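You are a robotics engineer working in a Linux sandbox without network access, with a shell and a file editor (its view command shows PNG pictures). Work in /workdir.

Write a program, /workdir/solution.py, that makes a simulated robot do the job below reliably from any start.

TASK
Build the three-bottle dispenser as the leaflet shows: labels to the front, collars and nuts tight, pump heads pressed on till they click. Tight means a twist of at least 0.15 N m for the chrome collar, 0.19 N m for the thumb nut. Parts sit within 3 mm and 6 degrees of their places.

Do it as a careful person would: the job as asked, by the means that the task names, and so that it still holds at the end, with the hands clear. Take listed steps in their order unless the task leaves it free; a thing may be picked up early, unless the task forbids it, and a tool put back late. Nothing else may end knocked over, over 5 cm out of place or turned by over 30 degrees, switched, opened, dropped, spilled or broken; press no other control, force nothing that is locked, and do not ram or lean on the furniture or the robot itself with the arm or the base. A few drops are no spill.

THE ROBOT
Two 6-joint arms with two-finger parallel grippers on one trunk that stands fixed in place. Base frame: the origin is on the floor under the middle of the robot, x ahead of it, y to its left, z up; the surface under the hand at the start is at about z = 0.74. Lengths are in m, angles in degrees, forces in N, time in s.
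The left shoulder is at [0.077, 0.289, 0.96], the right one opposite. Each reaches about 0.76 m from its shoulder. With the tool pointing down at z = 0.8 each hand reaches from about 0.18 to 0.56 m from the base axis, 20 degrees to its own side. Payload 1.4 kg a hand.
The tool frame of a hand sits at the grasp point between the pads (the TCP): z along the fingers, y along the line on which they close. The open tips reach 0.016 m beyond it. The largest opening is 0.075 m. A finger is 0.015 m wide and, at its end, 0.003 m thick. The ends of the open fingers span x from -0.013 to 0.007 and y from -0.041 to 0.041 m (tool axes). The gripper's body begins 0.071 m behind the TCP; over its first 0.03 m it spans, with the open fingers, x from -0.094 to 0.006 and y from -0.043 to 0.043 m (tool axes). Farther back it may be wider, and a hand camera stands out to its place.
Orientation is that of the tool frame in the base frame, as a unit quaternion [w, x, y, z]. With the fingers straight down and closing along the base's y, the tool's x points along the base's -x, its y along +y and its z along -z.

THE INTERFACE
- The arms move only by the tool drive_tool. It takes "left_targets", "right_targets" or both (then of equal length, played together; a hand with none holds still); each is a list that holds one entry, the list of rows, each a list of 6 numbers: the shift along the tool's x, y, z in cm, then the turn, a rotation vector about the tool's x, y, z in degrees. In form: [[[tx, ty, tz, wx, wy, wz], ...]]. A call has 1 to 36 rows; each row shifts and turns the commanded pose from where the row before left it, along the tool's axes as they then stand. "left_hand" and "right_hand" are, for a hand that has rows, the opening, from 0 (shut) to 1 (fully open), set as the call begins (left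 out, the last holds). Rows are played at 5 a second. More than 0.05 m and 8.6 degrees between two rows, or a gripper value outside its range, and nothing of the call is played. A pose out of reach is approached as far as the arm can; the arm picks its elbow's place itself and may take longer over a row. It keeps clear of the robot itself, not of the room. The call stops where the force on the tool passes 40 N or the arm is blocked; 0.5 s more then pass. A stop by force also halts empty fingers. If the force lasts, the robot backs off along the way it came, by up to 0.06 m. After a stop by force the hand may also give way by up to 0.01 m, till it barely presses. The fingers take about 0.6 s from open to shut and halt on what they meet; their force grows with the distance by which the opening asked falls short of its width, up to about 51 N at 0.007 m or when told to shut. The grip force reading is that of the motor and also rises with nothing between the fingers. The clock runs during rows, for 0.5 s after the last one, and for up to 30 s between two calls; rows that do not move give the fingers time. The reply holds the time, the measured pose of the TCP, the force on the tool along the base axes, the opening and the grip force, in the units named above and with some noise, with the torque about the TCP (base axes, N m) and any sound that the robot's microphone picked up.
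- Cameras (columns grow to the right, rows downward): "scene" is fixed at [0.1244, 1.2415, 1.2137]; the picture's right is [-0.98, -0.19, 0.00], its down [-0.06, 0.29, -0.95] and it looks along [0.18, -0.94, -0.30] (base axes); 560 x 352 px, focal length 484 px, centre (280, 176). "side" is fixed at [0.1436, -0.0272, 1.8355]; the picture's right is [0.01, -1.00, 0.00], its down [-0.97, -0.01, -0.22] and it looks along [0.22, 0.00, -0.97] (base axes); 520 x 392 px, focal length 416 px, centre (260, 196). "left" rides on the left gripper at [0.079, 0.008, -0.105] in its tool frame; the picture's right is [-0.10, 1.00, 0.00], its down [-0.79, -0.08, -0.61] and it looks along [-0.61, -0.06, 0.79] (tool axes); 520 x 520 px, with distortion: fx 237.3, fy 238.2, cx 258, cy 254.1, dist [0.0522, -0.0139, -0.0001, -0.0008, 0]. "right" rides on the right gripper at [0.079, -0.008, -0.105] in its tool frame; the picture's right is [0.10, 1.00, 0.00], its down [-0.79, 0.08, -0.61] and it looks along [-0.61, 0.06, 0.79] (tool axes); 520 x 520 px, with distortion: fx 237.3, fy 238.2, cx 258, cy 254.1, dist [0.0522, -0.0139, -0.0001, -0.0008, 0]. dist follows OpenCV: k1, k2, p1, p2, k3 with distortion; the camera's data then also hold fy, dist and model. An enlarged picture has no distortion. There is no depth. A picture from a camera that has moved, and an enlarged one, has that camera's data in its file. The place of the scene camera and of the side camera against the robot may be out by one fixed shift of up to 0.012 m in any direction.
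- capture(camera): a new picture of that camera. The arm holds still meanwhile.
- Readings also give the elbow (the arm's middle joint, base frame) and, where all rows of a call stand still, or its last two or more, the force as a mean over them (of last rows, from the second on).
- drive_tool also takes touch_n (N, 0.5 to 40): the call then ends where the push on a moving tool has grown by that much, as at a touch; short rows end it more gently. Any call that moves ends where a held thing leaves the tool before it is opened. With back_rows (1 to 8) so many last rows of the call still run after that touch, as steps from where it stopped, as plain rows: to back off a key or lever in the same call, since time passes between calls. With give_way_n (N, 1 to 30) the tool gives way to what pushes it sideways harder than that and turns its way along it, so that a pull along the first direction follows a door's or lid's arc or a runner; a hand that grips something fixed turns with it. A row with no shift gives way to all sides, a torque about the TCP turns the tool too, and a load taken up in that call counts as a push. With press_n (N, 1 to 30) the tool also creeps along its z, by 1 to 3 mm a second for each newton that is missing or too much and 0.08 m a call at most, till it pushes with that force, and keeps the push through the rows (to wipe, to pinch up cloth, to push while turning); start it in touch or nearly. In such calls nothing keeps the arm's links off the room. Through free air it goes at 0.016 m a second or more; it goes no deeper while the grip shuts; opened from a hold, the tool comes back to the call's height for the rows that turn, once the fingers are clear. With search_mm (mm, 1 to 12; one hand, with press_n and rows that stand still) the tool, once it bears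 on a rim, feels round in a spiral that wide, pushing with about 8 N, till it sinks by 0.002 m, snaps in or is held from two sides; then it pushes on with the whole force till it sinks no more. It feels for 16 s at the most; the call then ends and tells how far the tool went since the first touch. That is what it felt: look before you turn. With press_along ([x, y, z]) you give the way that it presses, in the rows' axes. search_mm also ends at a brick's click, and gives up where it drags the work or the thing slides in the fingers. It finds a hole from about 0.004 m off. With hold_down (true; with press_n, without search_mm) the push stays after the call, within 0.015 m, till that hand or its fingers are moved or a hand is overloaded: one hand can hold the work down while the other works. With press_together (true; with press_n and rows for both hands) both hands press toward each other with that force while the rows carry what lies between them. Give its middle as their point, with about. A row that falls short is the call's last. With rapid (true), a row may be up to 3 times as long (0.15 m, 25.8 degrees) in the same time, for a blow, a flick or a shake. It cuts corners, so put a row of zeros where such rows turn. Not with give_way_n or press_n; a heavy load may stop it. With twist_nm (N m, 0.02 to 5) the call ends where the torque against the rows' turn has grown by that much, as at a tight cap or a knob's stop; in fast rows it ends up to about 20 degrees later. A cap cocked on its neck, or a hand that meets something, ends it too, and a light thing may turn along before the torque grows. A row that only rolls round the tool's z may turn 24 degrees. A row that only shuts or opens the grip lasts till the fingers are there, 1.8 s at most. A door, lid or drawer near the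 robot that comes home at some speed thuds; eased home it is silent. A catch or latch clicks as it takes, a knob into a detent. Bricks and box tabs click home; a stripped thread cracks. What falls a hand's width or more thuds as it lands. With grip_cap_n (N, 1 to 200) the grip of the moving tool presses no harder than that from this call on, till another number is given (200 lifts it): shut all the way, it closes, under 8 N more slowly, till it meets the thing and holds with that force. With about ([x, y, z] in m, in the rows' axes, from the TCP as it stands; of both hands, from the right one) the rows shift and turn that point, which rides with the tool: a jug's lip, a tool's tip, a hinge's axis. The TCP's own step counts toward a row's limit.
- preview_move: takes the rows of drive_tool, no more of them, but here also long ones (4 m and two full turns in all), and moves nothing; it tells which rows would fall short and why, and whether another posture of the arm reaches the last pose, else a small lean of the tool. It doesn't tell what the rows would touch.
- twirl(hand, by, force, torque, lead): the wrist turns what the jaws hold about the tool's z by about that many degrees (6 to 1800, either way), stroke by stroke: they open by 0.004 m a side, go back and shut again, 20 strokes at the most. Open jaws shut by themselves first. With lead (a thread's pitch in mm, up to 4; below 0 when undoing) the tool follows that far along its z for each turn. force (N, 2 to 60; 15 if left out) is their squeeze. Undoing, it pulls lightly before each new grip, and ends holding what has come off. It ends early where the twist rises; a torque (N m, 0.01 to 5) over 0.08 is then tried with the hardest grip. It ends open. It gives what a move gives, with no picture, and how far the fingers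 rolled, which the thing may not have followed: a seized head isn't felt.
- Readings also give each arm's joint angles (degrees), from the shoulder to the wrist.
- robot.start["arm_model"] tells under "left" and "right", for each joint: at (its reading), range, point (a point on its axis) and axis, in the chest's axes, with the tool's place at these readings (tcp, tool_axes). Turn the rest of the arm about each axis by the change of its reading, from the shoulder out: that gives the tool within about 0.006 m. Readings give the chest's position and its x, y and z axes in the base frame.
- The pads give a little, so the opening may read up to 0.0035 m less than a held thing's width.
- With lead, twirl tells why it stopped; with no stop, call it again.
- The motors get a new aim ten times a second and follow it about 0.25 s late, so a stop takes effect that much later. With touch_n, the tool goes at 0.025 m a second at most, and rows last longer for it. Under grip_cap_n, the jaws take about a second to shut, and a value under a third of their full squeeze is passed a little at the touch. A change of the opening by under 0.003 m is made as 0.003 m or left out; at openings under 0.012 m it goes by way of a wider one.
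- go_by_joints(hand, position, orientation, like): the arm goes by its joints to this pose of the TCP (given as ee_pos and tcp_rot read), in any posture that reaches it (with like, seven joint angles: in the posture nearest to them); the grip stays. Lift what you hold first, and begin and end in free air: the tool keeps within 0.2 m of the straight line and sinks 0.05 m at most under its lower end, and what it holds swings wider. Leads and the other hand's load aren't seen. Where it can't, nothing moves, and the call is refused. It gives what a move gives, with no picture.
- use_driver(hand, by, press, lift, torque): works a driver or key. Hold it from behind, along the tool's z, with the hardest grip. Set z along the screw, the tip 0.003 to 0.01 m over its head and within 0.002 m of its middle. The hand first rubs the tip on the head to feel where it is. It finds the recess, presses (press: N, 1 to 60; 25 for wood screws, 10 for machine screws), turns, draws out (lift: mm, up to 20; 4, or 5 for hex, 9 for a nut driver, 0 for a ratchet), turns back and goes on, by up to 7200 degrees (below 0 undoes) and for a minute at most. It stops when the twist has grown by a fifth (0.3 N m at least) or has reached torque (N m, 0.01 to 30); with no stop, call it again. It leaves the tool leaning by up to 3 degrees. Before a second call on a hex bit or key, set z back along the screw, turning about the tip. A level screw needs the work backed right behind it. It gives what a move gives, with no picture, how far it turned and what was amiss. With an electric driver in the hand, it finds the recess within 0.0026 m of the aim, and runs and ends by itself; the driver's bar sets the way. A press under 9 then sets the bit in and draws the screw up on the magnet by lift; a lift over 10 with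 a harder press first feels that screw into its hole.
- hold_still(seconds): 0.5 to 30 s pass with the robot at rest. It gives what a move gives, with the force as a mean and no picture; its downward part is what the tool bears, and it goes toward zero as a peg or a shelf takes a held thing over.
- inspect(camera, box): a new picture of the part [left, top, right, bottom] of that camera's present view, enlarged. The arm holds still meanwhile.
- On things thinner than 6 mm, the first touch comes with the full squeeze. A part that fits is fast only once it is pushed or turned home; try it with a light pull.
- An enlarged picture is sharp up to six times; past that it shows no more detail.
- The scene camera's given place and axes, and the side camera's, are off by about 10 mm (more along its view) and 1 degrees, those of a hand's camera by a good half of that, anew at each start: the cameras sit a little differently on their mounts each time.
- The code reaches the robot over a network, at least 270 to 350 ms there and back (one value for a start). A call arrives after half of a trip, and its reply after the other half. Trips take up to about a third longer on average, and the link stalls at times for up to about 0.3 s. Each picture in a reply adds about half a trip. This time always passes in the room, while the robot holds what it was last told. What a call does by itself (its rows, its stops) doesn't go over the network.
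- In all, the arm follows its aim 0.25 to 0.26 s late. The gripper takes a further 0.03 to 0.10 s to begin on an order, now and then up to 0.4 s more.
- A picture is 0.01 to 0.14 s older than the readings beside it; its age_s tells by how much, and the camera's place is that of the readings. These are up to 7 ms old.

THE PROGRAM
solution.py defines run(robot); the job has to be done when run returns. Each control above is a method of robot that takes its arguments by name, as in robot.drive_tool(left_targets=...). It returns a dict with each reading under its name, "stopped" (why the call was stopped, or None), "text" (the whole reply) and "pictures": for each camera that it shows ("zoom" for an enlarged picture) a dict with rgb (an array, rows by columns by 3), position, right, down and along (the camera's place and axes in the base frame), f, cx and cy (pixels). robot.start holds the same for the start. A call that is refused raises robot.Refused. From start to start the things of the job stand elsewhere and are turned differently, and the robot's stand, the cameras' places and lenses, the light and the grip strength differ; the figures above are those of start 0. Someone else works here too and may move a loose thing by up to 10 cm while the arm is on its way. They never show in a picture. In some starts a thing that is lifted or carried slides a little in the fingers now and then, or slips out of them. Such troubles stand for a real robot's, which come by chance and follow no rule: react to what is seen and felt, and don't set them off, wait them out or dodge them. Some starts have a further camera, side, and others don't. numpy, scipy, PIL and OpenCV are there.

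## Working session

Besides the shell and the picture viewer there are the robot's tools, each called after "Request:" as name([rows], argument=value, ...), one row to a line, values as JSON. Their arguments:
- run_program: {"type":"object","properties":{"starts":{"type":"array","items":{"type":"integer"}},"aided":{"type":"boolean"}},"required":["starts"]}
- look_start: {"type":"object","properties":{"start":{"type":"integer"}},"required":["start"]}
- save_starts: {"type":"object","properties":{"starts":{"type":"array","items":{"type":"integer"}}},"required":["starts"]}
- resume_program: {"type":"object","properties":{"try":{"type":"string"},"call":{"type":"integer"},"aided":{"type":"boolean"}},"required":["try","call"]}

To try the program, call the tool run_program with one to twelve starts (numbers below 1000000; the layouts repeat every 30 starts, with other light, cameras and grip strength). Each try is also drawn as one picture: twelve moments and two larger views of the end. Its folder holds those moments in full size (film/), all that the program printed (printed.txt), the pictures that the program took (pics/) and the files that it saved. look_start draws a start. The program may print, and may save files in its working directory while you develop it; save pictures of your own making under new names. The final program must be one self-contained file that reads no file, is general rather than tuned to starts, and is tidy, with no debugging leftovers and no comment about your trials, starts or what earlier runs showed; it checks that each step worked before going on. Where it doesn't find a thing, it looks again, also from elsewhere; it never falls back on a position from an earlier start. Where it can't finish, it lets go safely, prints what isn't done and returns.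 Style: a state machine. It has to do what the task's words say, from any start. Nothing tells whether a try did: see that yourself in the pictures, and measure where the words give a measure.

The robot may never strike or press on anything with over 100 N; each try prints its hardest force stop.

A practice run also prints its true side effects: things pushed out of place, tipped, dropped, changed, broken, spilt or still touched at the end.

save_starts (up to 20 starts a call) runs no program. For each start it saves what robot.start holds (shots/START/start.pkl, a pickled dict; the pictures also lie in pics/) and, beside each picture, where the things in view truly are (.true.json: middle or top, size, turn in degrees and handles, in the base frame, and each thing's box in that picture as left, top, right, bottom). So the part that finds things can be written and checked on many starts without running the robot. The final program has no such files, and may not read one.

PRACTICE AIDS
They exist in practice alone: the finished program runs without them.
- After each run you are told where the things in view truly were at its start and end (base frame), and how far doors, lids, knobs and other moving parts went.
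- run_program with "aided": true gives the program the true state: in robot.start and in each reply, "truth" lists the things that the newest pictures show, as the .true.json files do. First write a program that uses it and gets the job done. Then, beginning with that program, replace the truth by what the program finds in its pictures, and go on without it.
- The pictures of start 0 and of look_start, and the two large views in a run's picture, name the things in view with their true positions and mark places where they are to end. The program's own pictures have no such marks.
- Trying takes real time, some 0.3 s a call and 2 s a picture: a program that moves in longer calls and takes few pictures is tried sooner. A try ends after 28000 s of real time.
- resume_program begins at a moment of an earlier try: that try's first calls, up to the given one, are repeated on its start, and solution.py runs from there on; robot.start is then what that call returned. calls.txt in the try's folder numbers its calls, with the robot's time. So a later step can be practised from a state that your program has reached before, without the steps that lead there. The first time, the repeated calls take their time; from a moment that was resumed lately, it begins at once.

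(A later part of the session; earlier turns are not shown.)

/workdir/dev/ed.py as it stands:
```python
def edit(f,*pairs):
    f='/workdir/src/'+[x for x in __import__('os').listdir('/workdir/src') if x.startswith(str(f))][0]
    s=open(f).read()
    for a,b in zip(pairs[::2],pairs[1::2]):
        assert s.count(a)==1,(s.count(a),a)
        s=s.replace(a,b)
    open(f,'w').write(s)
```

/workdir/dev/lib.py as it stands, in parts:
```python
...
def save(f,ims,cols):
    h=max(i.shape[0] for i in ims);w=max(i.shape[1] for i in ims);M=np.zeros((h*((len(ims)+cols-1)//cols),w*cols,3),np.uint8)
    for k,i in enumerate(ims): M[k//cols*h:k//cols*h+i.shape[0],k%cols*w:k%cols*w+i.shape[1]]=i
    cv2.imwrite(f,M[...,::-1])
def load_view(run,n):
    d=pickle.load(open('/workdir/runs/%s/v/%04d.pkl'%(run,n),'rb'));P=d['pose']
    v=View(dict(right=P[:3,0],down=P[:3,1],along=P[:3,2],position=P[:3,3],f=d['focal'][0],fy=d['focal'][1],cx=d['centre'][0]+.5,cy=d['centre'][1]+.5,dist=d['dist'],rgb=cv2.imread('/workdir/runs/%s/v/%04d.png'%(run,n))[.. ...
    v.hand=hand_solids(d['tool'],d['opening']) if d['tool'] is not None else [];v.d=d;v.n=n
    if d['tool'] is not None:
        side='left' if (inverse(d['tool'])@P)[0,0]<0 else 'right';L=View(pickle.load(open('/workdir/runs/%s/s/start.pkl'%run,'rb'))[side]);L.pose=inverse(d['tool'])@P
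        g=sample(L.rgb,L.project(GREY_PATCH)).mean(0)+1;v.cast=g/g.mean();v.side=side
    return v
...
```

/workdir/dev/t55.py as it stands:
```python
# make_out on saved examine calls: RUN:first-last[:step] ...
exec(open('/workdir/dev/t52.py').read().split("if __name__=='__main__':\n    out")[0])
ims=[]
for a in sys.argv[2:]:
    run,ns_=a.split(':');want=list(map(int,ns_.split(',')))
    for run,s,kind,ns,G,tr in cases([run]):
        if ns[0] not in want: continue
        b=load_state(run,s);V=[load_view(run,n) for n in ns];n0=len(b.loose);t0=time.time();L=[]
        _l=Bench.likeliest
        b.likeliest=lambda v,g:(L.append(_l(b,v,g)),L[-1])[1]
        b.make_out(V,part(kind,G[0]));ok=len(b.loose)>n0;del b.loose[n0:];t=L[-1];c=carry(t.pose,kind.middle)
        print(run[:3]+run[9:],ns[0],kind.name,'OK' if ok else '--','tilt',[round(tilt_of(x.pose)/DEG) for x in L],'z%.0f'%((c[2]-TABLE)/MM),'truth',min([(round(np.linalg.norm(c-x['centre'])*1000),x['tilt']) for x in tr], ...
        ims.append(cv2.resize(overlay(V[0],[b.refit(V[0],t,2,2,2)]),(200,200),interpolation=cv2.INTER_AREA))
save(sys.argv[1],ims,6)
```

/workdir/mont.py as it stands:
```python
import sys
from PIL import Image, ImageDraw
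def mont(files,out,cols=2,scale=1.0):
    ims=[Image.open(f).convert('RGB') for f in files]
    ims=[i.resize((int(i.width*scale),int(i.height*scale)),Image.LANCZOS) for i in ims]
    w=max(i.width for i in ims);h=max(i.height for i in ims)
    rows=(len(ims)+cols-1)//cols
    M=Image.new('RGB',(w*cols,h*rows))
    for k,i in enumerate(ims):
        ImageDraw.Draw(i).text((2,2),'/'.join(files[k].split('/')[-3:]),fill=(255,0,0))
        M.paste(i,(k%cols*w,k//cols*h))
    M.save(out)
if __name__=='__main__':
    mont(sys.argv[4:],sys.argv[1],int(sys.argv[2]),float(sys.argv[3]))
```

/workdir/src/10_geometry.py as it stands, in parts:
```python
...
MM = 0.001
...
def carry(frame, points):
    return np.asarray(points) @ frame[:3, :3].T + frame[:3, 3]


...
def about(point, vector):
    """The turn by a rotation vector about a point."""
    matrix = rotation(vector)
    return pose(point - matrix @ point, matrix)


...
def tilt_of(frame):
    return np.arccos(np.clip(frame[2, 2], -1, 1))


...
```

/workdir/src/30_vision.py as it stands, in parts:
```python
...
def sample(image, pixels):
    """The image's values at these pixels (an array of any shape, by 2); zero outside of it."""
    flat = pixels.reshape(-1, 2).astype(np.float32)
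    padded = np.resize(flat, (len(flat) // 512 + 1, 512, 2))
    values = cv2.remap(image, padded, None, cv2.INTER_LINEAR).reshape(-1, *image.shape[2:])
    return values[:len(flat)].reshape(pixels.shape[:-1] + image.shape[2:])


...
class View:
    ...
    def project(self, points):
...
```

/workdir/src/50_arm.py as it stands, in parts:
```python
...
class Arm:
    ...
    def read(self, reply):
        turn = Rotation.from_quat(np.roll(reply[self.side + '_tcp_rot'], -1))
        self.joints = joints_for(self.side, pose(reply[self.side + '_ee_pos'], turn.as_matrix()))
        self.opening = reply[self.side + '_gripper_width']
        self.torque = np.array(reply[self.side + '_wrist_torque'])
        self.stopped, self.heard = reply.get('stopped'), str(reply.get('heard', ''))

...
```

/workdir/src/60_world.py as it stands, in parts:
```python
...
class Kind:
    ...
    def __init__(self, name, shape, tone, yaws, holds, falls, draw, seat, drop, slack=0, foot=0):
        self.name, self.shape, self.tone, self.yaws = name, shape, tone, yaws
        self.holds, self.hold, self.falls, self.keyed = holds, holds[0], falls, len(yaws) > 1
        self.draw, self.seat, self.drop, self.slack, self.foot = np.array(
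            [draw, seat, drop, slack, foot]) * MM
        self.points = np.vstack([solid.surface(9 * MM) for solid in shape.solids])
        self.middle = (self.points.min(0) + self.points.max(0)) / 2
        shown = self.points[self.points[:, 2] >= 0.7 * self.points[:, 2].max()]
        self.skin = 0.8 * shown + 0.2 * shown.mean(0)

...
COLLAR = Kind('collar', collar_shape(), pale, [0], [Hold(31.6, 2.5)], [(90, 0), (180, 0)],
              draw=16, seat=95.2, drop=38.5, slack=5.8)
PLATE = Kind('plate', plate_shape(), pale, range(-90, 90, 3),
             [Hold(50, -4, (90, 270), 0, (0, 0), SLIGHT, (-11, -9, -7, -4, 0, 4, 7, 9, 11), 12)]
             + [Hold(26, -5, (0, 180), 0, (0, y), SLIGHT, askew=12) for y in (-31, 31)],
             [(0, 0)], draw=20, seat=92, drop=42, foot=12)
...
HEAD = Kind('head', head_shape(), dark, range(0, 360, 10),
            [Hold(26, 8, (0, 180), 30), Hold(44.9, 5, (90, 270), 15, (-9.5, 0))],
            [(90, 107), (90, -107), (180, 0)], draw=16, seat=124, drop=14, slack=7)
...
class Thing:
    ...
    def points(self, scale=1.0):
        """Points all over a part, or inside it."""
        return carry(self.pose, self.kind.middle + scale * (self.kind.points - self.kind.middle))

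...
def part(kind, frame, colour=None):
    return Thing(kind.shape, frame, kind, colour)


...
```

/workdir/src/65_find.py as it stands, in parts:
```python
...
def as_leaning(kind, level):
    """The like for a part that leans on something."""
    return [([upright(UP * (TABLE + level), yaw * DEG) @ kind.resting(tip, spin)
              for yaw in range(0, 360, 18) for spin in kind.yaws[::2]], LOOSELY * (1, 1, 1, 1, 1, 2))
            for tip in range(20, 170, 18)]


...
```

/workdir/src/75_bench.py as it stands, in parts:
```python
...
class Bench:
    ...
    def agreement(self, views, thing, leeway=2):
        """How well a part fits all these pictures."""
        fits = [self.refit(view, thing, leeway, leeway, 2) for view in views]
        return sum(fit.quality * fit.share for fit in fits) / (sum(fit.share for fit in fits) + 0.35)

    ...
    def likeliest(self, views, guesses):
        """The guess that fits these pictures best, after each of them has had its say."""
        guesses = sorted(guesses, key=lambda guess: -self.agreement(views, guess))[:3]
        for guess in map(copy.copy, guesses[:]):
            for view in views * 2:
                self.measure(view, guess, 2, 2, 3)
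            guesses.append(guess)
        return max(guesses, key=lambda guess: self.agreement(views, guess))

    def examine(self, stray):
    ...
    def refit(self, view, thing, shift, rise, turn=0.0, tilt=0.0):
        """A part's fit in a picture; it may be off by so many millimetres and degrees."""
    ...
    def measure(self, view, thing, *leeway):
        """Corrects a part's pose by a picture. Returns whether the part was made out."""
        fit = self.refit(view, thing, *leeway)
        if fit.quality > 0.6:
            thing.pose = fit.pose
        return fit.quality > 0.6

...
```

```bash
cd /workdir; cat > /tmp/e.py <<'E'
exec(open('/workdir/dev/ed.py').read())
edit(65,'for tip in range(20, 170, 18)]','for tip in range(20, 50 if kind is PLATE else 170, 18)]')
E
python3 /tmp/e.py; V=runs/029_start0/v; python3 mont.py /tmp/m.png 4 0.45 $V/0143.jpg $V/0145.jpg $V/0147.jpg $V/1339.jpg $V/1341.jpg $V/1343.jpg $V/1346.jpg $V/1349.jpg; awk '/^== approach @134[0-9]/{p=1} /^== check_stand/{if(p)exit} p' runs/029_start0/dev.log | cut -c1-170; ls $V | grep '^134'
```

```text
== approach @1344 4572s real3779 plate 0 left pitch/roll [0. 0.] az0 STOPOVER cost18.5
 #1345 4589s l n30 [-96.1 -44.5 124.9] open=0.533 F [0.2 0.  0.9] T [0.03, 0.01, 0.02] w39.6 f0  {'stops so far': '1, the hardest at 50 N'} 
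  v1346 plate q0.91 n115 sh0.47 d [-0.4 -0.1  0.5  0.   0.  -0.3] at [63.8 28.2 22.1] tilt11.3 yaw-0.6 vs truth [-10.8   9.2  22.1] yaw -1 (tilt 10)
== grip @1346 4589s real3787 plate 0
 #1347 4592s l n11 [-0.1  6.7 28.5]  F [-0.3 -0.2  0.8] T [0.03, 0.01, -0.01] w39.6 f0  {'stops so far': '1, the hardest at 50 N'} 
  v1348 plate q0.84 n48 sh0.21 d [-0.3  0.2  0.7  0.  -0.1 -0.1] at [63.5 28.4 22.8] tilt11.2 yaw-0.7 vs truth [-11.1   9.5  22.8] yaw -1 (tilt 10)
 #1349 4596s l n11 [ 0.2  1.4 -1.1]  F [-0.6  0.3  0.7] T [0.04, 0.04, 0.02] w39.6 f0  {'stops so far': '1, the hardest at 50 N'} 
 #1350 4598s l n5 [0. 0. 0.] grip=200 open=0 F [-0.1  0.6  5.5] T [-0.01, -0.21, 0.05] w28.1 f51  {'stops so far': '1, the hardest at 50 N'} 
!! grip: the fingers missed the plate
== recover @1350 4598s real3794 plate 0
 #1351 4600s l n2 [0. 0. 0.] grip=200 open=0.48 F [ 0.3 -0.   0.9] T [-0.01, 0.02, 0.02] w36.3 f0  {'stops so far': '1, the hardest at 50 N'} 
 #1352 4602s l n7 [  1.6  -7.1 -39.7]  F [ 0.6 -0.3 -0.9] T [-0.04, -0.04, 0.02] w36.3 f0  {'stops so far': '1, the hardest at 50 N'} 
1341.jpg
1341.pkl
1341.png
1344.jpg
1344.pkl
1344.png
1346.jpg
1346.pkl
1346.png
1348.jpg
1348.pkl
1348.pngTraceback (most recent call last):
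  File "/workdir/mont.py", line 14, in <module>
    mont(sys.argv[4:],sys.argv[1],int(sys.argv[2]),float(sys.argv[3]))
    ~~~~^^^^^^^^^^^^^^^^^^^^^^^^^^^^^^^^^^^^^^^^^^^^^^^^^^^^^^^^^^^^^^
  File "/workdir/mont.py", line 4, in mont
    ims=[Image.open(f).convert('RGB') for f in files]
         ~~~~~~~~~~^^^
    fp = builtins.open(filename, "rb")
FileNotFoundError: [Errno 2] No such file or directory: 'runs/029_start0/v/0147.jpg'
```

View /tmp/m.png

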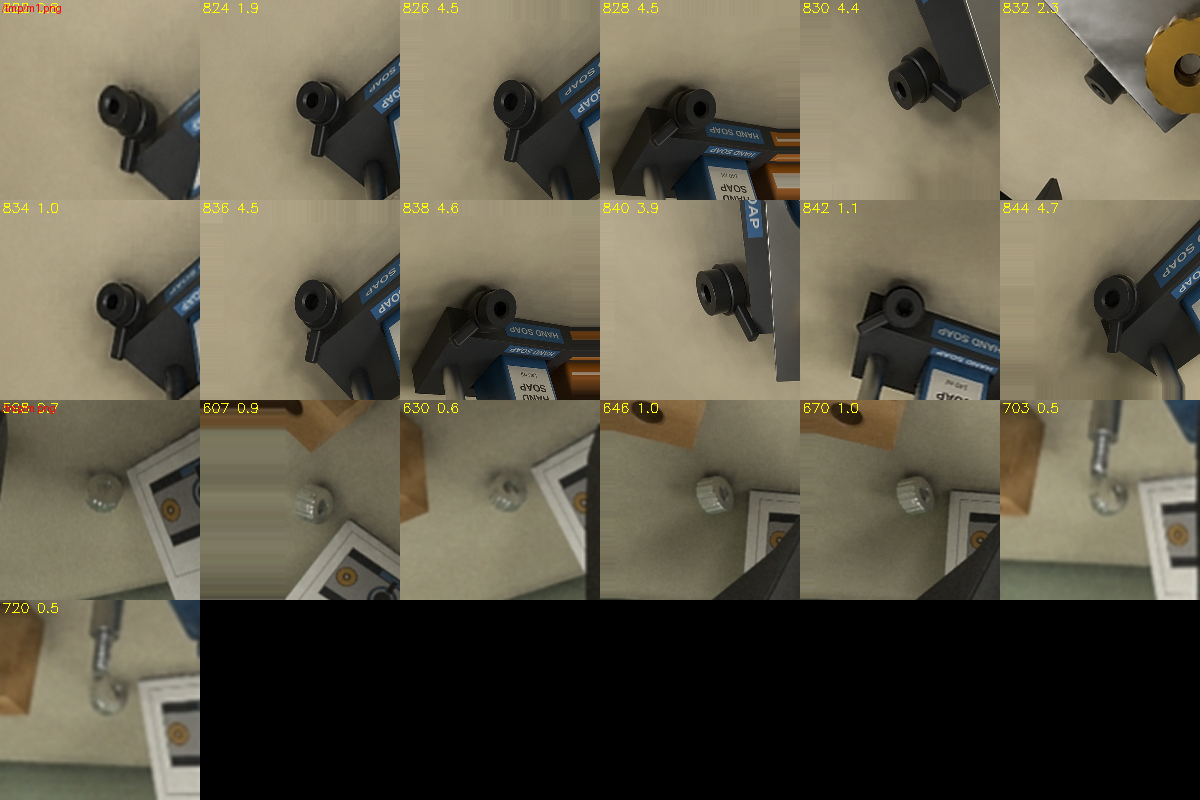

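```bash
cd /workdir; cat src/50_arm.py; grep -B1 'fingers missed' runs/029_start*/dev.log | grep -o 'w[0-9.]* f[0-9]*\|missed.*' | tr '\n' ' '
```

```text
# ---------------------------------------------------------------------------------- arms

RUN_UP = np.array([1.1, 0, 0, 0, 1.4, 1.4]) * DEG
RISE = 0.012


class Trouble(Exception):
    """A step did not work as it should."""


def strain(joints):
    """Grows as joints near their limits, and is infinite beyond them."""
    room = np.minimum(joints - JOINT_LOW, JOINT_HIGH - joints)
    return np.exp(-room / (10 * DEG)).sum() if room.min() > 2 * DEG else np.inf


def within_limits(joints):
    """The nearest posture that the arm can take. Stretched out, it keeps pointing the same way."""
    low, high = JOINT_LOW + 2 * DEG, JOINT_HIGH - 2 * DEG
    return np.clip(joints + max(low[2] - joints[2], 0) * np.array([0, -0.5, 1, -0.5, 0, 0]), low, high)


class Arm:
    """Moves a hand to true poses, making up for the calibration."""

    def __init__(self, robot, side):
        self.robot, self.side = robot, side
        self.read(robot.start)
        self.aim = self.joints      # the posture that was asked for last
        self.troubled = []          # the tool's poses of grasps that went wrong
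        self.lens = View(robot.start['pictures'][side])
        self.calibration = Calibration(side, inverse(forward(side, self.joints)) @ self.lens.pose)
        grey = sample(self.lens.rgb, self.lens.project(carry(self.tool, GREY_PATCH))).mean(0) + 1
        self.lens.cast = grey / grey.mean() / HAND_TINT

    def read(self, reply):
        turn = Rotation.from_quat(np.roll(reply[self.side + '_tcp_rot'], -1))
        self.joints = joints_for(self.side, pose(reply[self.side + '_ee_pos'], turn.as_matrix()))
        self.opening = reply[self.side + '_gripper_width']
        self.torque = np.array(reply[self.side + '_wrist_torque'])
        self.stopped, self.heard = reply.get('stopped'), str(reply.get('heard', ''))

    @property
    def tool(self):
        return self.calibration.tool(self.joints)

    @property
    def azimuth(self):
        return np.arctan2(-self.tool[0, 1], self.tool[1, 1])

    def posture(self, tool):
        return self.calibration.joints(tool)

    def distrust(self, tool):
        """Grows for a pose like those in which this hand had trouble."""
        return sum(3 * np.exp(-(np.linalg.norm(rotation_vector(inverse(tool) @ other)) / (15 * DEG)) ** 2)
                   for other in self.troubled if distance(tool, other) < 0.03)

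    def follow(self, path, opening=None, rest=2, **options):
        """Plays a list of postures and rests for some rows. Returns whether it was stopped."""
        path, pace = [self.aim, *path], 2.9 if options.get('rapid') else 1
        tools = [forward(self.side, self.aim)]
        for joints in path[1:]:
            tools += line_between(tools[-1], forward(self.side, joints), pace * 0.048, pace * 8.5 * DEG)
        rows = [(twist_of(inverse(last) @ tool) / np.repeat([0.01, DEG], 3)).tolist()
                for last, tool in zip(tools, tools[1:])] + [[0.0] * 6] * rest
        if opening is not None:
            options[self.side + '_hand'] = float(min(opening / FULL_OPENING, 1))
        for first in range(0, len(rows), 36):
            options[self.side + '_targets'] = [rows[first:first + 36]]
            self.read(self.robot.drive_tool(**options))
            if self.stopped:
                break
        self.aim = self.joints if self.stopped or 'press_n' in options else path[-1]
        return bool(self.stopped)

    def line(self, start, goal, stride):
        return [within_limits(self.posture(tool)) for tool in line_between(start, goal, stride, 5 * DEG)]

    def move(self, goal, stride=0.012, **options):
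        """Goes straight to a pose. Returns whether it was stopped."""
        return self.follow(self.line(self.calibration.tool(self.aim), goal, stride), **options)

    def arrive(self, goal, rise=RISE, way=None, opening=None):
        """Comes down to a pose from above, always by the same run-up of the joints, so that their
        friction and play come out the same each time. way leads to the top of the descent."""
        top = lifted(goal, rise)
        if way is None:
            way = self.line(self.calibration.tool(self.aim), top, 0.015)
        path = way[:-1] + [way[-1] - RUN_UP / 2] + [way[-1] - RUN_UP] * 2 + [way[-1]]
        if self.follow(path + self.line(top, goal, 0.008), opening):
            raise Trouble('the %s hand did not arrive (%s)' % (self.side, self.stopped))
        self.aim = self.joints

    def nudge(self, goal):
        """Corrects the pose by a small step, which adds to those before it until the joints give."""
        self.aim = self.joints
        self.move(goal, rest=3)

    def press(self, force, seconds, path=(), **options):
        """Pushes straight down, also along a path."""
        lower = forward(self.side, self.posture(lifted(self.tool, -0.03)))
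        way = carry(inverse(forward(self.side, self.joints)), lower[:3, 3])
        self.follow(path, rest=int(5 * seconds), press_n=force,
                    press_along=(way / np.linalg.norm(way)).tolist(), **options)

    def grip(self, opening, force=200):
        self.follow([], opening, rest=5 if opening == 0 else 2, grip_cap_n=force)

    def holds(self, width):
        return -4 * MM < self.opening - width < 2 * MM

    def window(self, points):
        """The square of the camera's picture that holds these points."""
        self.lens.pose = self.calibration.camera(self.joints)
        pixels, size = self.lens.project(points), self.lens.size.min()
        half = np.clip(np.ptp(pixels, axis=0).max() * 0.56 + 10, size / 12, size / 2 - 1)
        middle = np.clip((pixels.min(0) + pixels.max(0)) / 2, half, size - half)
        return np.r_[middle - half, middle + half].astype(int).tolist()

    def look(self, points=None, window=None):
        """A picture from the hand's camera: all of it, or enlarged on the points or the window."""
        if points is None and window is None:
            view = View(self.robot.capture(camera=self.side)['pictures'][self.side])
        else:
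            reply = self.robot.inspect(camera=self.side, box=window or self.window(points))
            view = View(reply['pictures']['zoom'])
        self.joints = joints_for(self.side, view.pose @ inverse(self.calibration.mount))
        view.pose, view.cast = self.calibration.camera(self.joints), self.lens.cast
        view.hand = hand_solids(self.tool, self.opening)
        return view


w0.0 f36 missed the collar w0.0 f39 missed the collar w0.0 f40 missed the collar w28.1 f51 missed the plate w28.5 f51 missed the plate w28.9 f51 missed the plate w29.2 f51 missed the plate w28.9 f51 missed the plate w0.0 f45 missed the bottle 
```

```bash
cd /workdir; cat src/70_plan.py; awk '/^== approach @252/{p=1} /^== align @27[0-9]/{if(p)exit} p' runs/029_start4/dev.log | sed "s/{'stops.*//" | cut -c1-150
```

```text
# ------------------------------------------------------------------------------ planning

SWING = 8 * DEG             # a screwing hand turns this far in a row
STOPOVER = 1.0              # the cost of putting a part down on the way
SHIFT = 20                  # of taking it to a free place, and no more than that
DRAG = 50                   # of drawing it out of a corner with the fingertips
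HOPELESS = 100              # the cost of a collision


def clearance(kind, frame):
    """How far a part at this pose is lifted to come free."""
    return 0.02 if fallen(frame) else kind.draw


def effort(arm, kind, hold, frame, rise, things, steepest=47, sides=None):
    """For each lean and azimuth, how awkward it is to hold a part here and rise from here, with
    fingers that slant by so many degrees at the most."""
    marks = carry(frame, hold.spot + np.vstack([circle_points(0.016, z, count=6) for z in (0, 0.012)]))
    near = [thing for thing in things if thing.shape is DECK or thing.shape is EASEL
            or distance(thing.pose, frame) < 0.35]
    bodies = [(thing.pose, thing.shape.solids) for thing in near]
    tools = grasps(kind, hold, frame)
    slant, skew = np.arccos(-tools[..., 2, 2].clip(-1, 1)), np.arcsin(np.abs(tools[..., 2, 1]).clip(0, 1))
    askew = 3 * DEG if flat_on_table(kind, frame) else hold.askew
    table = np.full(slant.shape, np.inf)
    sides = hold.sides if sides is None else sides
    for index in map(tuple, np.argwhere(sides & (slant < steepest * DEG) & (skew < askew))):
        tool = tools[index]
        cost = strain(arm.posture(tool))
        if cost < np.inf:
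            unseen = hidden(carry(tool, EYE), marks, bodies).mean()
            table[index] = (cost + strain(arm.posture(lifted(tool, rise)))
                            + min(strain(arm.posture(lifted(tool, TABLE + 0.16 - tool[2, 3]))), 4) / 2
                            + (slant[index] / (45 * DEG)) ** 2 + 8 * (skew[index] / askew) ** 4
                            + sum(weight * crowding(carry(lifted(tool, height), hold.hand), near, 4 * MM)
                                  for weight, height in ((2, 0), (1, rise / 2), (1, rise + RISE)))
                            + 8 * unseen ** 2 + arm.distrust(tool))
    return table


def picking_effort(arm, thing, hold, things):
    return effort(arm, thing.kind, hold, thing.pose, max(clearance(thing.kind, thing.pose), HOVER),
                  [other for other in things if other is not thing])


def placing_effort(arm, kind, seat, things):
    table = effort(arm, kind, kind.hold, seat, kind.drop + HOVER, things, 63 if kind is PUMP else 45)
    if kind in SCREWED:
        table = (table + np.roll(table, 2, 1) + np.roll(table, -2, 1)) / 2
    return table


class Plan:
    """One hand takes a part, by the best grasp in a table of efforts, to a goal: its seat on the
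    stand or a stop on the way."""

    def __init__(self, arm, thing, hold, table, goal, seated):
        self.row, self.column = np.unravel_index(table.argmin(), table.shape)
        self.arm, self.thing, self.hold, self.cost = arm, thing, hold, table.min()
        self.goal, self.seated = goal, seated
        self.origin = thing.pose        # where the part was taken from
        self.in_place = False           # whether it sits on its seat already and need not be lifted
        self.sighted = False            # whether the stand was seen from over the goal
        self.mark = np.eye(4)           # the frame on the part that the hold counts from
        self.setbacks = self.catches = 0

    def grasp(self):
        tools = grasps(self.thing.kind, self.hold, self.thing.pose @ self.mark)
        return tools[self.row, self.column]

    @property
    def drop(self):
        return self.thing.kind.drop if self.seated else clearance(self.thing.kind, self.goal)

    @property
    def slack(self):
        return self.thing.kind.slack if self.seated else 0.0


def plan_any_turn(arm, thing, hold, picking, placing, goal, seated):
    """The plan for a part that may arrive with any turn about its own axis."""
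    plan = Plan(arm, thing, hold, picking + placing.min(1, keepdims=True), goal, seated)
    plan.goal = goal @ upright((0, 0, 0), AZIMUTHS[placing[plan.row].argmin()] - AZIMUTHS[plan.column])
    return plan


def free_spots(stand, arms, things, count=1):
    """Bare places on the table near the stand, handy for these arms."""
    ring = np.vstack([circle_points(radius, 0.012, count=12) for radius in (0.02, 0.05)])
    spots = [stand.pose @ pose((x, y, 0)) for x in np.arange(-0.15, 0.06, 0.025)
             for y in np.arange(-0.4, 0.41, 0.025)]

    def cost(spot):
        reach = np.array([distance(spot, pose(SHOULDERS[arm.side])) for arm in arms])
        return (np.mean(((reach - 0.35) / 0.12) ** 2) + np.exp((0.24 - spot[0, 3]) / 0.03)
                + 3 * crowding(carry(spot, ring), things, 10 * MM))

    chosen = []
    for spot in sorted(spots, key=cost):
        if len(chosen) < count and all(distance(spot, other) > 0.08 for other in chosen):
            chosen.append(spot)
    return chosen


def plans_in_place(arms, thing, seat, things):
    """Ways to take hold again of a part that sits on its seat."""
    kind = thing.kind
    if not kind.keyed:
        thing.pose = pose(thing.pose[:3, 3], seat[:3, :3])
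    plans = [Plan(arm, thing, kind.hold, placing_effort(arm, kind, thing.pose, things), seat, True)
             for arm in arms]
    for plan in plans:
        plan.in_place = True
    return plans


def plans_to_seat(arms, choice, seat, stand, things):
    """Ways to bring one of these like parts to the seat, or to a stop from where it is easier."""
    kind, hold = choice[0].kind, choice[0].kind.hold
    others = [thing for thing in things if thing not in choice]
    placing = {arm: placing_effort(arm, kind, seat, others) for arm in arms}
    picking = {(arm, thing): picking_effort(arm, thing, hold, things) for arm in arms for thing in choice}
    plans = [Plan(arm, thing, hold, table + placing[arm], seat, True) if kind.keyed
             else plan_any_turn(arm, thing, hold, table, placing[arm], seat, True)
             for (arm, thing), table in picking.items()]
    (first, thing), table = min(picking.items(), key=lambda item: item[1].min())
    second = min(arms, key=lambda arm: placing[arm].min())
    least = table.min() + placing[second].min() + STOPOVER
    if kind is PLATE:
        plans += plans_to_cradle(arms, thing, placing, others)
    elif kind is not PUMP and least < min(plan.cost for plan in plans):
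        spot, = free_spots(stand, (first, second), things)
        others = [other for other in things if other is not thing]
        there = {arm: effort(arm, kind, hold, spot, kind.draw, others, sides=True)
                 for arm in {first, second}}
        ending = placing[second] if kind.keyed else placing[second].min(1, keepdims=True)
        for shift, turn in enumerate(AZIMUTHS):
            plan = Plan(first, thing, hold, table + np.roll(there[first], -shift, 1),
                        spot @ upright((0, 0, 0), turn), False)
            plan.cost += STOPOVER + (np.roll(there[second], -shift, 1) + ending).min()
            plans.append(plan)
    return plans


def plans_to_cradle(arms, plate, placing, things):
    """Ways to take the plate between two of its holes and lay it on the near side of its cradle."""
    plans = []
    for cradle in [thing for thing in things if thing.shape is CRADLE]:
        for turn in (0, np.pi):
            spot = pose((-0.02, 0, 0)) @ cradle.pose @ upright((0, 0, 0), turn)
            onward = min((effort(arm, PLATE, PLATE.hold, spot, HOVER, things) + placing[arm]).min()
                         for arm in arms)
            for arm, hold in itertools.product(arms, PLATE.holds[1:]):
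                table = picking_effort(arm, plate, hold, things) + effort(arm, PLATE, hold, spot, HOVER, things)
                plans.append(Plan(arm, plate, hold, table + STOPOVER + onward, spot, False))
    return plans


def plans_to_right(arm, thing, seat, stand, things):
    """Ways to stand up a part that fell over, or at first only to lay it down so that this gets
    easier. A pump cannot stand, so it goes straight to its seat."""
    kind, others = thing.kind, [other for other in things if other is not thing]
    holds, spins = (kind.holds[1:], (90, -90)) if kind is HEAD else (kind.holds, [0])
    sides = None if kind in (HEAD, PLATE) else np.abs(np.sin(AZIMUTHS)) < 0.1
    picking = {hold: picking_effort(arm, thing, hold, things) for hold in holds}
    if min(table.min() for table in picking.values()) >= HOPELESS:
        return []
    spots = [spot @ upright((0, 0, 0), yaw) for spot in free_spots(stand, [arm], others, 2)
             for yaw in AZIMUTHS[::2]]

    def goals(tips, steepest):
        frames = [spot @ kind.resting(tip, spin) for spot in spots for tip in tips for spin in spins]
        return [(frame, {hold: effort(arm, kind, hold, frame, 0.02, others, steepest, sides=sides)
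                         for hold in holds}) for frame in frames]

    def plans(goal, tables):
        return [Plan(arm, thing, hold, picking[hold] + table, goal, False) if kind is HEAD
                else plan_any_turn(arm, thing, hold, picking[hold], table, goal, goal is seat)
                for hold, table in tables.items()]

    if kind is PUMP:
        standing = [(seat, {kind.hold: placing_effort(arm, kind, seat, others)})]
    else:
        standing = goals([0] if kind is BOTTLE else [12, 24], 63)
    ending = {hold: np.min([tables[hold].min(1) for _, tables in standing], 0) for hold in standing[0][1]}
    found = [plan for goal in standing for plan in plans(*goal)]
    for goal, tables in goals((83, 104) if kind is PUMP else (90, 100), 47):
        onward = min((tables[hold].min(1) + costs).min() for hold, costs in ending.items())
        for plan in plans(goal, tables):
            plan.cost += 3 * STOPOVER + min(onward, HOPELESS / 2)
            found.append(plan)
    return found


def plans_to_shift(arms, thing, stand, things):
    """Ways to take a part out of a cramped place by any hold, and to lay it down as it lay."""
    kind, others = thing.kind, [other for other in things if other is not thing]
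    lying = pose(-np.r_[carry(thing.pose, kind.middle)[:2], thing.points()[:, 2].min()]) @ thing.pose
    plans = []
    for arm in arms:
        spot, = free_spots(stand, [arm], others)
        for hold in PINCHES[kind]:
            picking = picking_effort(arm, thing, hold, things) + SHIFT
            for yaw in AZIMUTHS[::2] if picking.min() < HOPELESS else ():
                goal = spot @ upright((0, 0, 0), yaw) @ lying
                plans.append(Plan(arm, thing, hold, picking + effort(arm, kind, hold, goal, 0.02, others),
                                  goal, False))
    return plans


def plans_to_drag(arms, thing, things):
    """Ways to put the shut fingers on top of a part and to draw it away from its neighbours."""
    kind, others = thing.kind, [other for other in things if other is not thing]
    top = pose(np.r_[carry(thing.pose, UP * kind.middle)[:2], thing.points()[:, 2].max()])
    if top[2, 3] > TABLE + 0.06:
        return []
    ways = sorted(circle_points(0.035, 0), key=lambda way: sum(
        crowding(thing.points() + share * way + 2 * MM * UP, others, 0.01) for share in (0.3, 0.6, 1)))
    plans = []
    for arm, way in itertools.product(arms, ways[:2]):
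        table = sum(effort(arm, kind, FINGERTIPS, frame, HOVER, others)
                    for frame in (top, pose(way) @ top))
        plans.append(Plan(arm, thing, FINGERTIPS, table + DRAG, pose(way) @ thing.pose, False))
        plans[-1].mark = inverse(thing.pose) @ top
    return plans


class Winding:
    """How a hand swings to and fro round a part that it screws on, from the azimuth first to the
    azimuth last."""

    def __init__(self, plan, things):
        self.plan, self.middle = plan, plan.arm.azimuth
        self.first, self.last = (self.farthest(way, things) for way in (1, -1))
        turn = SCREWED[plan.thing.kind] * 2 * np.pi
        self.strokes = int(1.3 * turn / (self.first - self.last)) + 5       # that it may still take
        self.lag = np.zeros(3)          # how far the hand falls short as it swings back

    def tool(self, place, azimuth):
        return pose(place) @ self.plan.hold.tool(azimuth, self.plan.hold.leans[self.plan.row, 0])

    def farthest(self, way, things):
        plan, azimuth = self.plan, self.middle + way * 3 * SWING
        for _ in range(9):
            tool = self.tool(plan.goal[:3, 3], azimuth + way * SWING)
            if (max(strain(plan.arm.posture(lifted(tool, rise))) for rise in (0, 0.012)) >= 0.9
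                    or crowding(carry(tool, plan.hold.hand), things, 4 * MM) >= 0.6):
                break
            azimuth += way * SWING
        return azimuth

    def swing(self, end, shift=0.0):
        """The postures that take the hand round the part's axis, to this azimuth."""
        plan = self.plan
        start = self.middle + wrap(plan.arm.azimuth - self.middle)
        place = np.r_[plan.goal[:2, 3], plan.thing.pose[2, 3]] + shift
        return [plan.arm.posture(self.tool(place, azimuth))
                for azimuth in np.linspace(start, end, int(abs(end - start) / SWING) + 2)]

    def learn_lag(self):
        """Compares where the fingers have come to with where the part is seen from there."""
        wanted = self.tool(self.plan.thing.pose[:3, 3], self.first)
        miss = carry(wanted, PAD) - carry(self.plan.arm.tool, PAD)
        self.lag = np.clip(self.lag + 0.5 * miss, -5 * MM, 5 * MM)
== approach @252 738s real647 bottle 0 left pitch/roll [56.  0.] az-180 STOPOVER cost5.2
 #253 756s l n33 [17.9 -9.8 47.5] open=0.773 F [ 0.1 -0.1  0.3] T [0.04, 0.05, 0.03] w57.9 f0   
  v254 bottle q0.65 n77 sh1.00 d [-0.3 -1.9  2.6  0.7 -1.7  0.3] at [-100.9  341.7   25.1] tilt89.4 yaw-94.9 
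== grip @254 756s real656 bottle 0
 #255 760s l n11 [-10.9   3.2  19.9]  F [-0.8 -1.2  0.5] T [-0.01, 0.03, 0.01] w57.9 f0   
  v256 bottle q0.69 n82 sh1.00 d [ 0.4 -0.2 -0.8 -0.4 -0.9  0. ] at [-100.4  341.5   24.6] tilt89.7 yaw-95.8 
 #257 762s l n5 [0. 0. 0.] grip=200 open=0 F [-1.2 -1.2  1.6] T [0.12, 0.1, -0.02] w42.0 f59   
== lift @257 762s real661 bottle 0
 #258 764s l n5 [ 10.2  -1.5 -17. ]  F [ 1.2  1.3 -2.8] T [0.05, -0.01, 0.0] w42.0 f58   
  v259 bottle q0.65 n71 sh0.92 d [ 0.7 -1.4 -4.8 -1.6  0.9 -0.3] at [-97.  343.3  30.7] tilt90.3 yaw-96.0 
  slide:
  v259 bottle q0.72 n78 sh0.92 d [ 0.5 -2.6  1.6 -1.1  0.5 -0.4] at [-97.1 343.8  28.3] tilt89.8 yaw-96.6 
== bring @259 764s real666 bottle 0
 #260 773s l n25 [ 56.5  -2.6 -45.8]  F [ 0.3 -0.6 -0.5] T [-0.01, -0.01, 0.03] w41.7 f58   
== align @260 773s real677 bottle 0
  v261 bottle q0.69 n68 sh0.88 d [ -0.5  -2.8   3.4 -10.7   0.3  -0.1] at [-99.4 358.   26.2] tilt11.6 yaw-92.9 
 #262 777s l n6 [ 0.6 -0.2  3.5]  F [-0.  -0.1  0.3] T [-0.06, 0.06, -0.02] w41.7 f58   
  v263 bottle q0.67 n66 sh0.88 d [-0.   0.2 -0.  -0.6  0.   0.2] at [-100.   372.    21.8] tilt1.6 yaw-93.6 
== insert @263 777s real688 bottle 0
 #264 784s l n17 [0. 0. 0.] press=4 F [-0.4 -0.8  3. ] T [-0.04, 0.07, 0.0] w41.7 f58   
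  v265 bottle q0.63 n62 sh0.88 d [-0.   0.   0.  -0.   0.   0.2] at [-99.7 377.7  21.1] tilt0.6 yaw-92.9 
 #266 803s l n5 [0. 0. 0.] press=8 search=3 F [-0.3 -0.8  7.1] T [0.02, 0.03, -0.01] w41.7 f58  {'the left tool went since the first touch': [0.0021, 
 #267 807s l n17 [0. 0. 0.] press=4 F [-0.4  0.8  4. ] T [0.05, 0.0, 0.05] w41.7 f58   
  v268 bottle q0.66 n65 sh0.88 d [-0.1 -0.3  0.3  1.  -0.4  0.4] at [-96.1 380.6  21.2] tilt4.5 yaw-91.9 
 #269 812s l n5 [0. 0. 0.] press=1 F [-0.3  0.2  2. ] T [0.15, -0.06, 0.02] w41.7 f58   
 #270 814s l n6 [-11.3   0.4  -3.8]  F [ 0.2  0.  -2.5] T [0.0, -0.04, -0.02] w41.7 f58   
```

```bash
cd /workdir; V=runs/029_start4/v; W=runs/029_start0/v; python3 mont.py /tmp/m.png 4 0.5 $V/0247.jpg $V/0249.jpg $V/0254.jpg $V/0265.jpg $(ls $W/014[3-8].jpg | head -3) $W/1346.jpg
```

```text
(no output)
```

View /tmp/m.png

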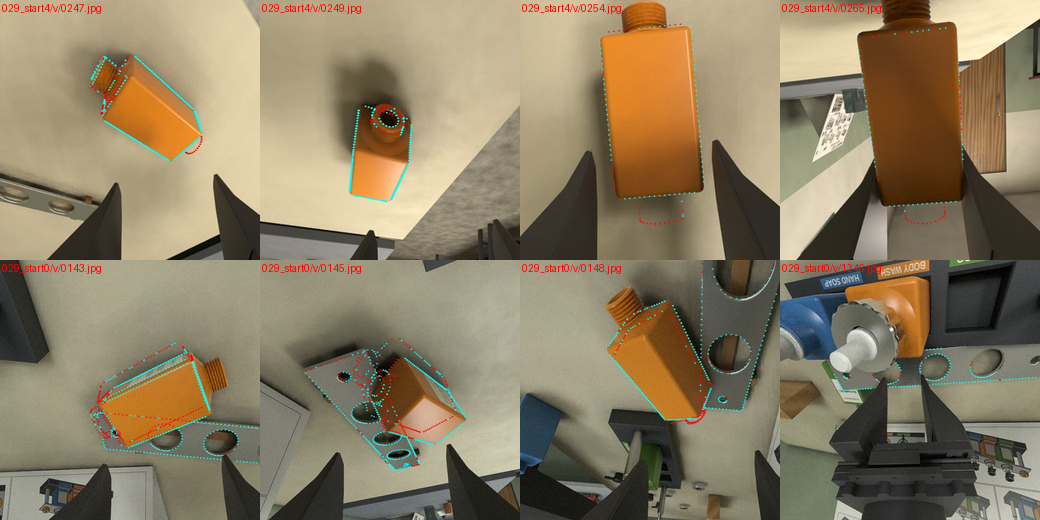

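```bash
cd /workdir; cat > /tmp/e.py <<'E'
exec(open('/workdir/dev/ed.py').read())
edit(75,'''        """The guess that fits these pictures best, after each of them has had its say."""
        guesses = sorted(guesses, key=lambda guess: -self.agreement(views, guess))[:3]
        for guess in map(copy.copy, guesses[:]):
            for view in views * 2:
                self.measure(view, guess, 2, 2, 3)
            guesses.append(guess)
        return max(guesses, key=lambda guess: self.agreement(views, guess))
''','''        """The guess with the most support in these pictures. The best few are fitted to all of
        them in turn, also end for end."""
        def support(guess):
            fits = [self.refit(view, guess, 2, 2, 2) for view in views]
            return sum(fit.count * (2 - 1 / fit.quality) for fit in fits if fit.quality)

        guesses = sorted(guesses, key=support)[-3:]
        for guess, turn in itertools.product(guesses[:], (np.eye(4), guesses[0].kind.flip)):
            guesses.append(part(guess.kind, guess.pose @ turn, guess.colour))
            for view in views * 2:
                self.measure(view, guesses[-1], 2, 2, 3)
        return max(guesses, key=support)
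''')
edit(60,'''        shown = self.points[''','''        body = max((solid.corners for solid in shape.solids), key=lambda corners: np.ptp(corners, axis=0).prod())
        self.flip = about(body.mean(0), [np.pi * (not foot), 0, 0])     # to its look-alike
        shown = self.points[''')
edit(50,'return -4 * MM < self.opening - width < 2 * MM','return abs(self.opening - width) < 4 * MM')
E
python3 /tmp/e.py; grep -n 'holds(' src/*.py | cut -c1-140
export OMP_NUM_THREADS=1; timeout 570 python3 dev/t55.py /tmp/m1.png 029_start13:174,443 029_start0:143,165,262,293,528 029_start4:247,424 >/tmp/a.txt 2>&1 & timeout 570 python3 dev/t55.py /tmp/m2.png 029_start7:1299,91,110,256,1411,1481 029_start4:348,222,812,1104 > /tmp/b.txt 2>&1; wait; cat /tmp/a.txt /tmp/b.txt; python3 mont.py /tmp/m.png 1 1 /tmp/m1.png /tmp/m2.png
```

```text
src/50_arm.py:110:    def holds(self, width):
src/75_bench.py:190:        return self.load is not None and self.arm.holds(self.width)
src/80_job.py:251:        if not arm.holds(plan.hold.width):
src/80_job.py:340:        if not arm.holds(self.width):
src/80_job.py:352:            if arm.holds(self.width) and arm.torque[2] - friction > TIGHT:
02913 174 bottle OK tilt [90] z25 truth (26, 90) m0.79 out0.57 15s
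02913 443 collar OK tilt [84] z21 truth (28, 90) m0.78 out0.39 15s
0290 143 bottle OK tilt [97] z31 truth (18, 97) m0.78 out0.29 15s
0290 165 bottle OK tilt [90, 90] z23 truth (19, 90) m0.73 out0.47 46s
0290 262 bottle OK tilt [88] z22 truth (16, 90) m0.77 out0.32 15s
0290 293 bottle OK tilt [90] z22 truth (19, 90) m0.76 out0.46 18s
0290 528 collar OK tilt [90] z15 truth (12, 90) m0.76 out0.36 15s
0294 247 bottle OK tilt [90, 90] z24 truth (36, 90) m0.74 out0.56 41s
0294 424 bottle OK tilt [78, 74] z40 truth (15, 74) m0.73 out0.45 34s
0297 91 bottle OK tilt [89] z20 truth (31, 90) m0.79 out0.49 18s
0297 110 bottle OK tilt [89] z20 truth (32, 90) m0.75 out0.42 21s
0297 256 bottle OK tilt [88, 88] z22 truth (30, 90) m0.70 out0.44 55s
0297 1299 plate -- tilt [4, 4] z7 truth (26, 3) m0.66 out0.13 31s
0297 1411 nut OK tilt [91] z12 truth (28, 90) m0.83 out0.45 12s
0297 1481 head OK tilt [179] z11 truth (29, 180) m0.81 out0.39 17s
0294 222 bottle OK tilt [90] z23 truth (23, 90) m0.78 out0.32 20s
0294 348 bottle OK tilt [91] z22 truth (37, 90) m0.75 out0.52 17s
0294 812 collar OK tilt [88] z16 truth (37, 90) m0.80 out0.35 13s
0294 1104 collar OK tilt [89] z17 truth (6, 90) m0.79 out0.39 10s
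```

View /tmp/m.png

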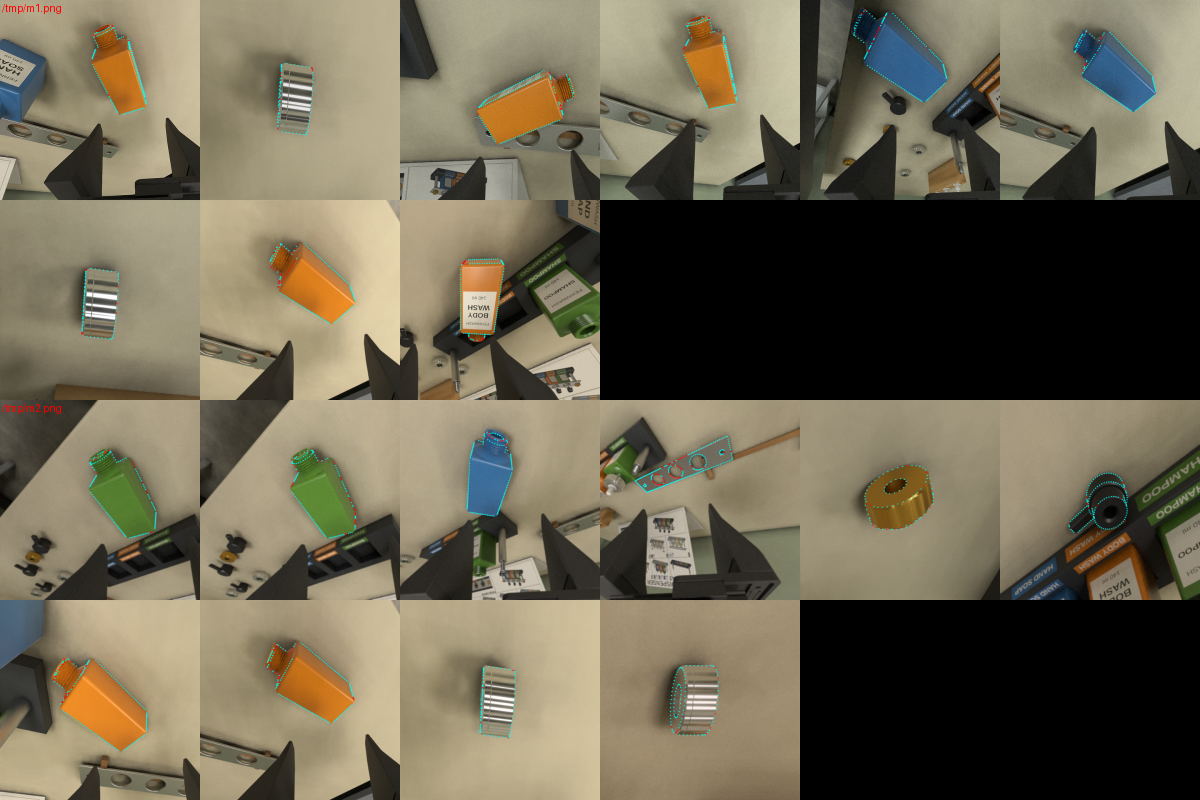

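```bash
cd /workdir; cat > dev/t56.py <<'E'
exec(open('/workdir/dev/t22.py').read().split("if __name__")[0])
ims=[]
for run,n,K in (('029_start4',789,COLLAR),('029_start13',402,COLLAR),('029_start4',1054,COLLAR),('029_start7',1496,HEAD)):
    v=load_view(run,n);T=max([f for f in v.d['fits'] if f['shape']==K.name and tilt_of(f['pose'])>2.5],key=lambda f:f['quality'])['pose']
    g=np.dstack([*np.meshgrid(*[np.arange(-20,20,1/7.5)*MM]*2),np.zeros((300,300))]);im=sample(v.rgb,v.project(carry(T,g))).copy()
    for r in range(2,18,2): cv2.circle(im,(150+int(r*7.5),150),1,(255,0,0),-1);cv2.circle(im,(150-int(r*7.5),150),1,(255,0,0),-1)
    ims.append(im)
save('/tmp/m.png',ims,4)
E
python3 dev/t56.py
```

```text
(no output)
```

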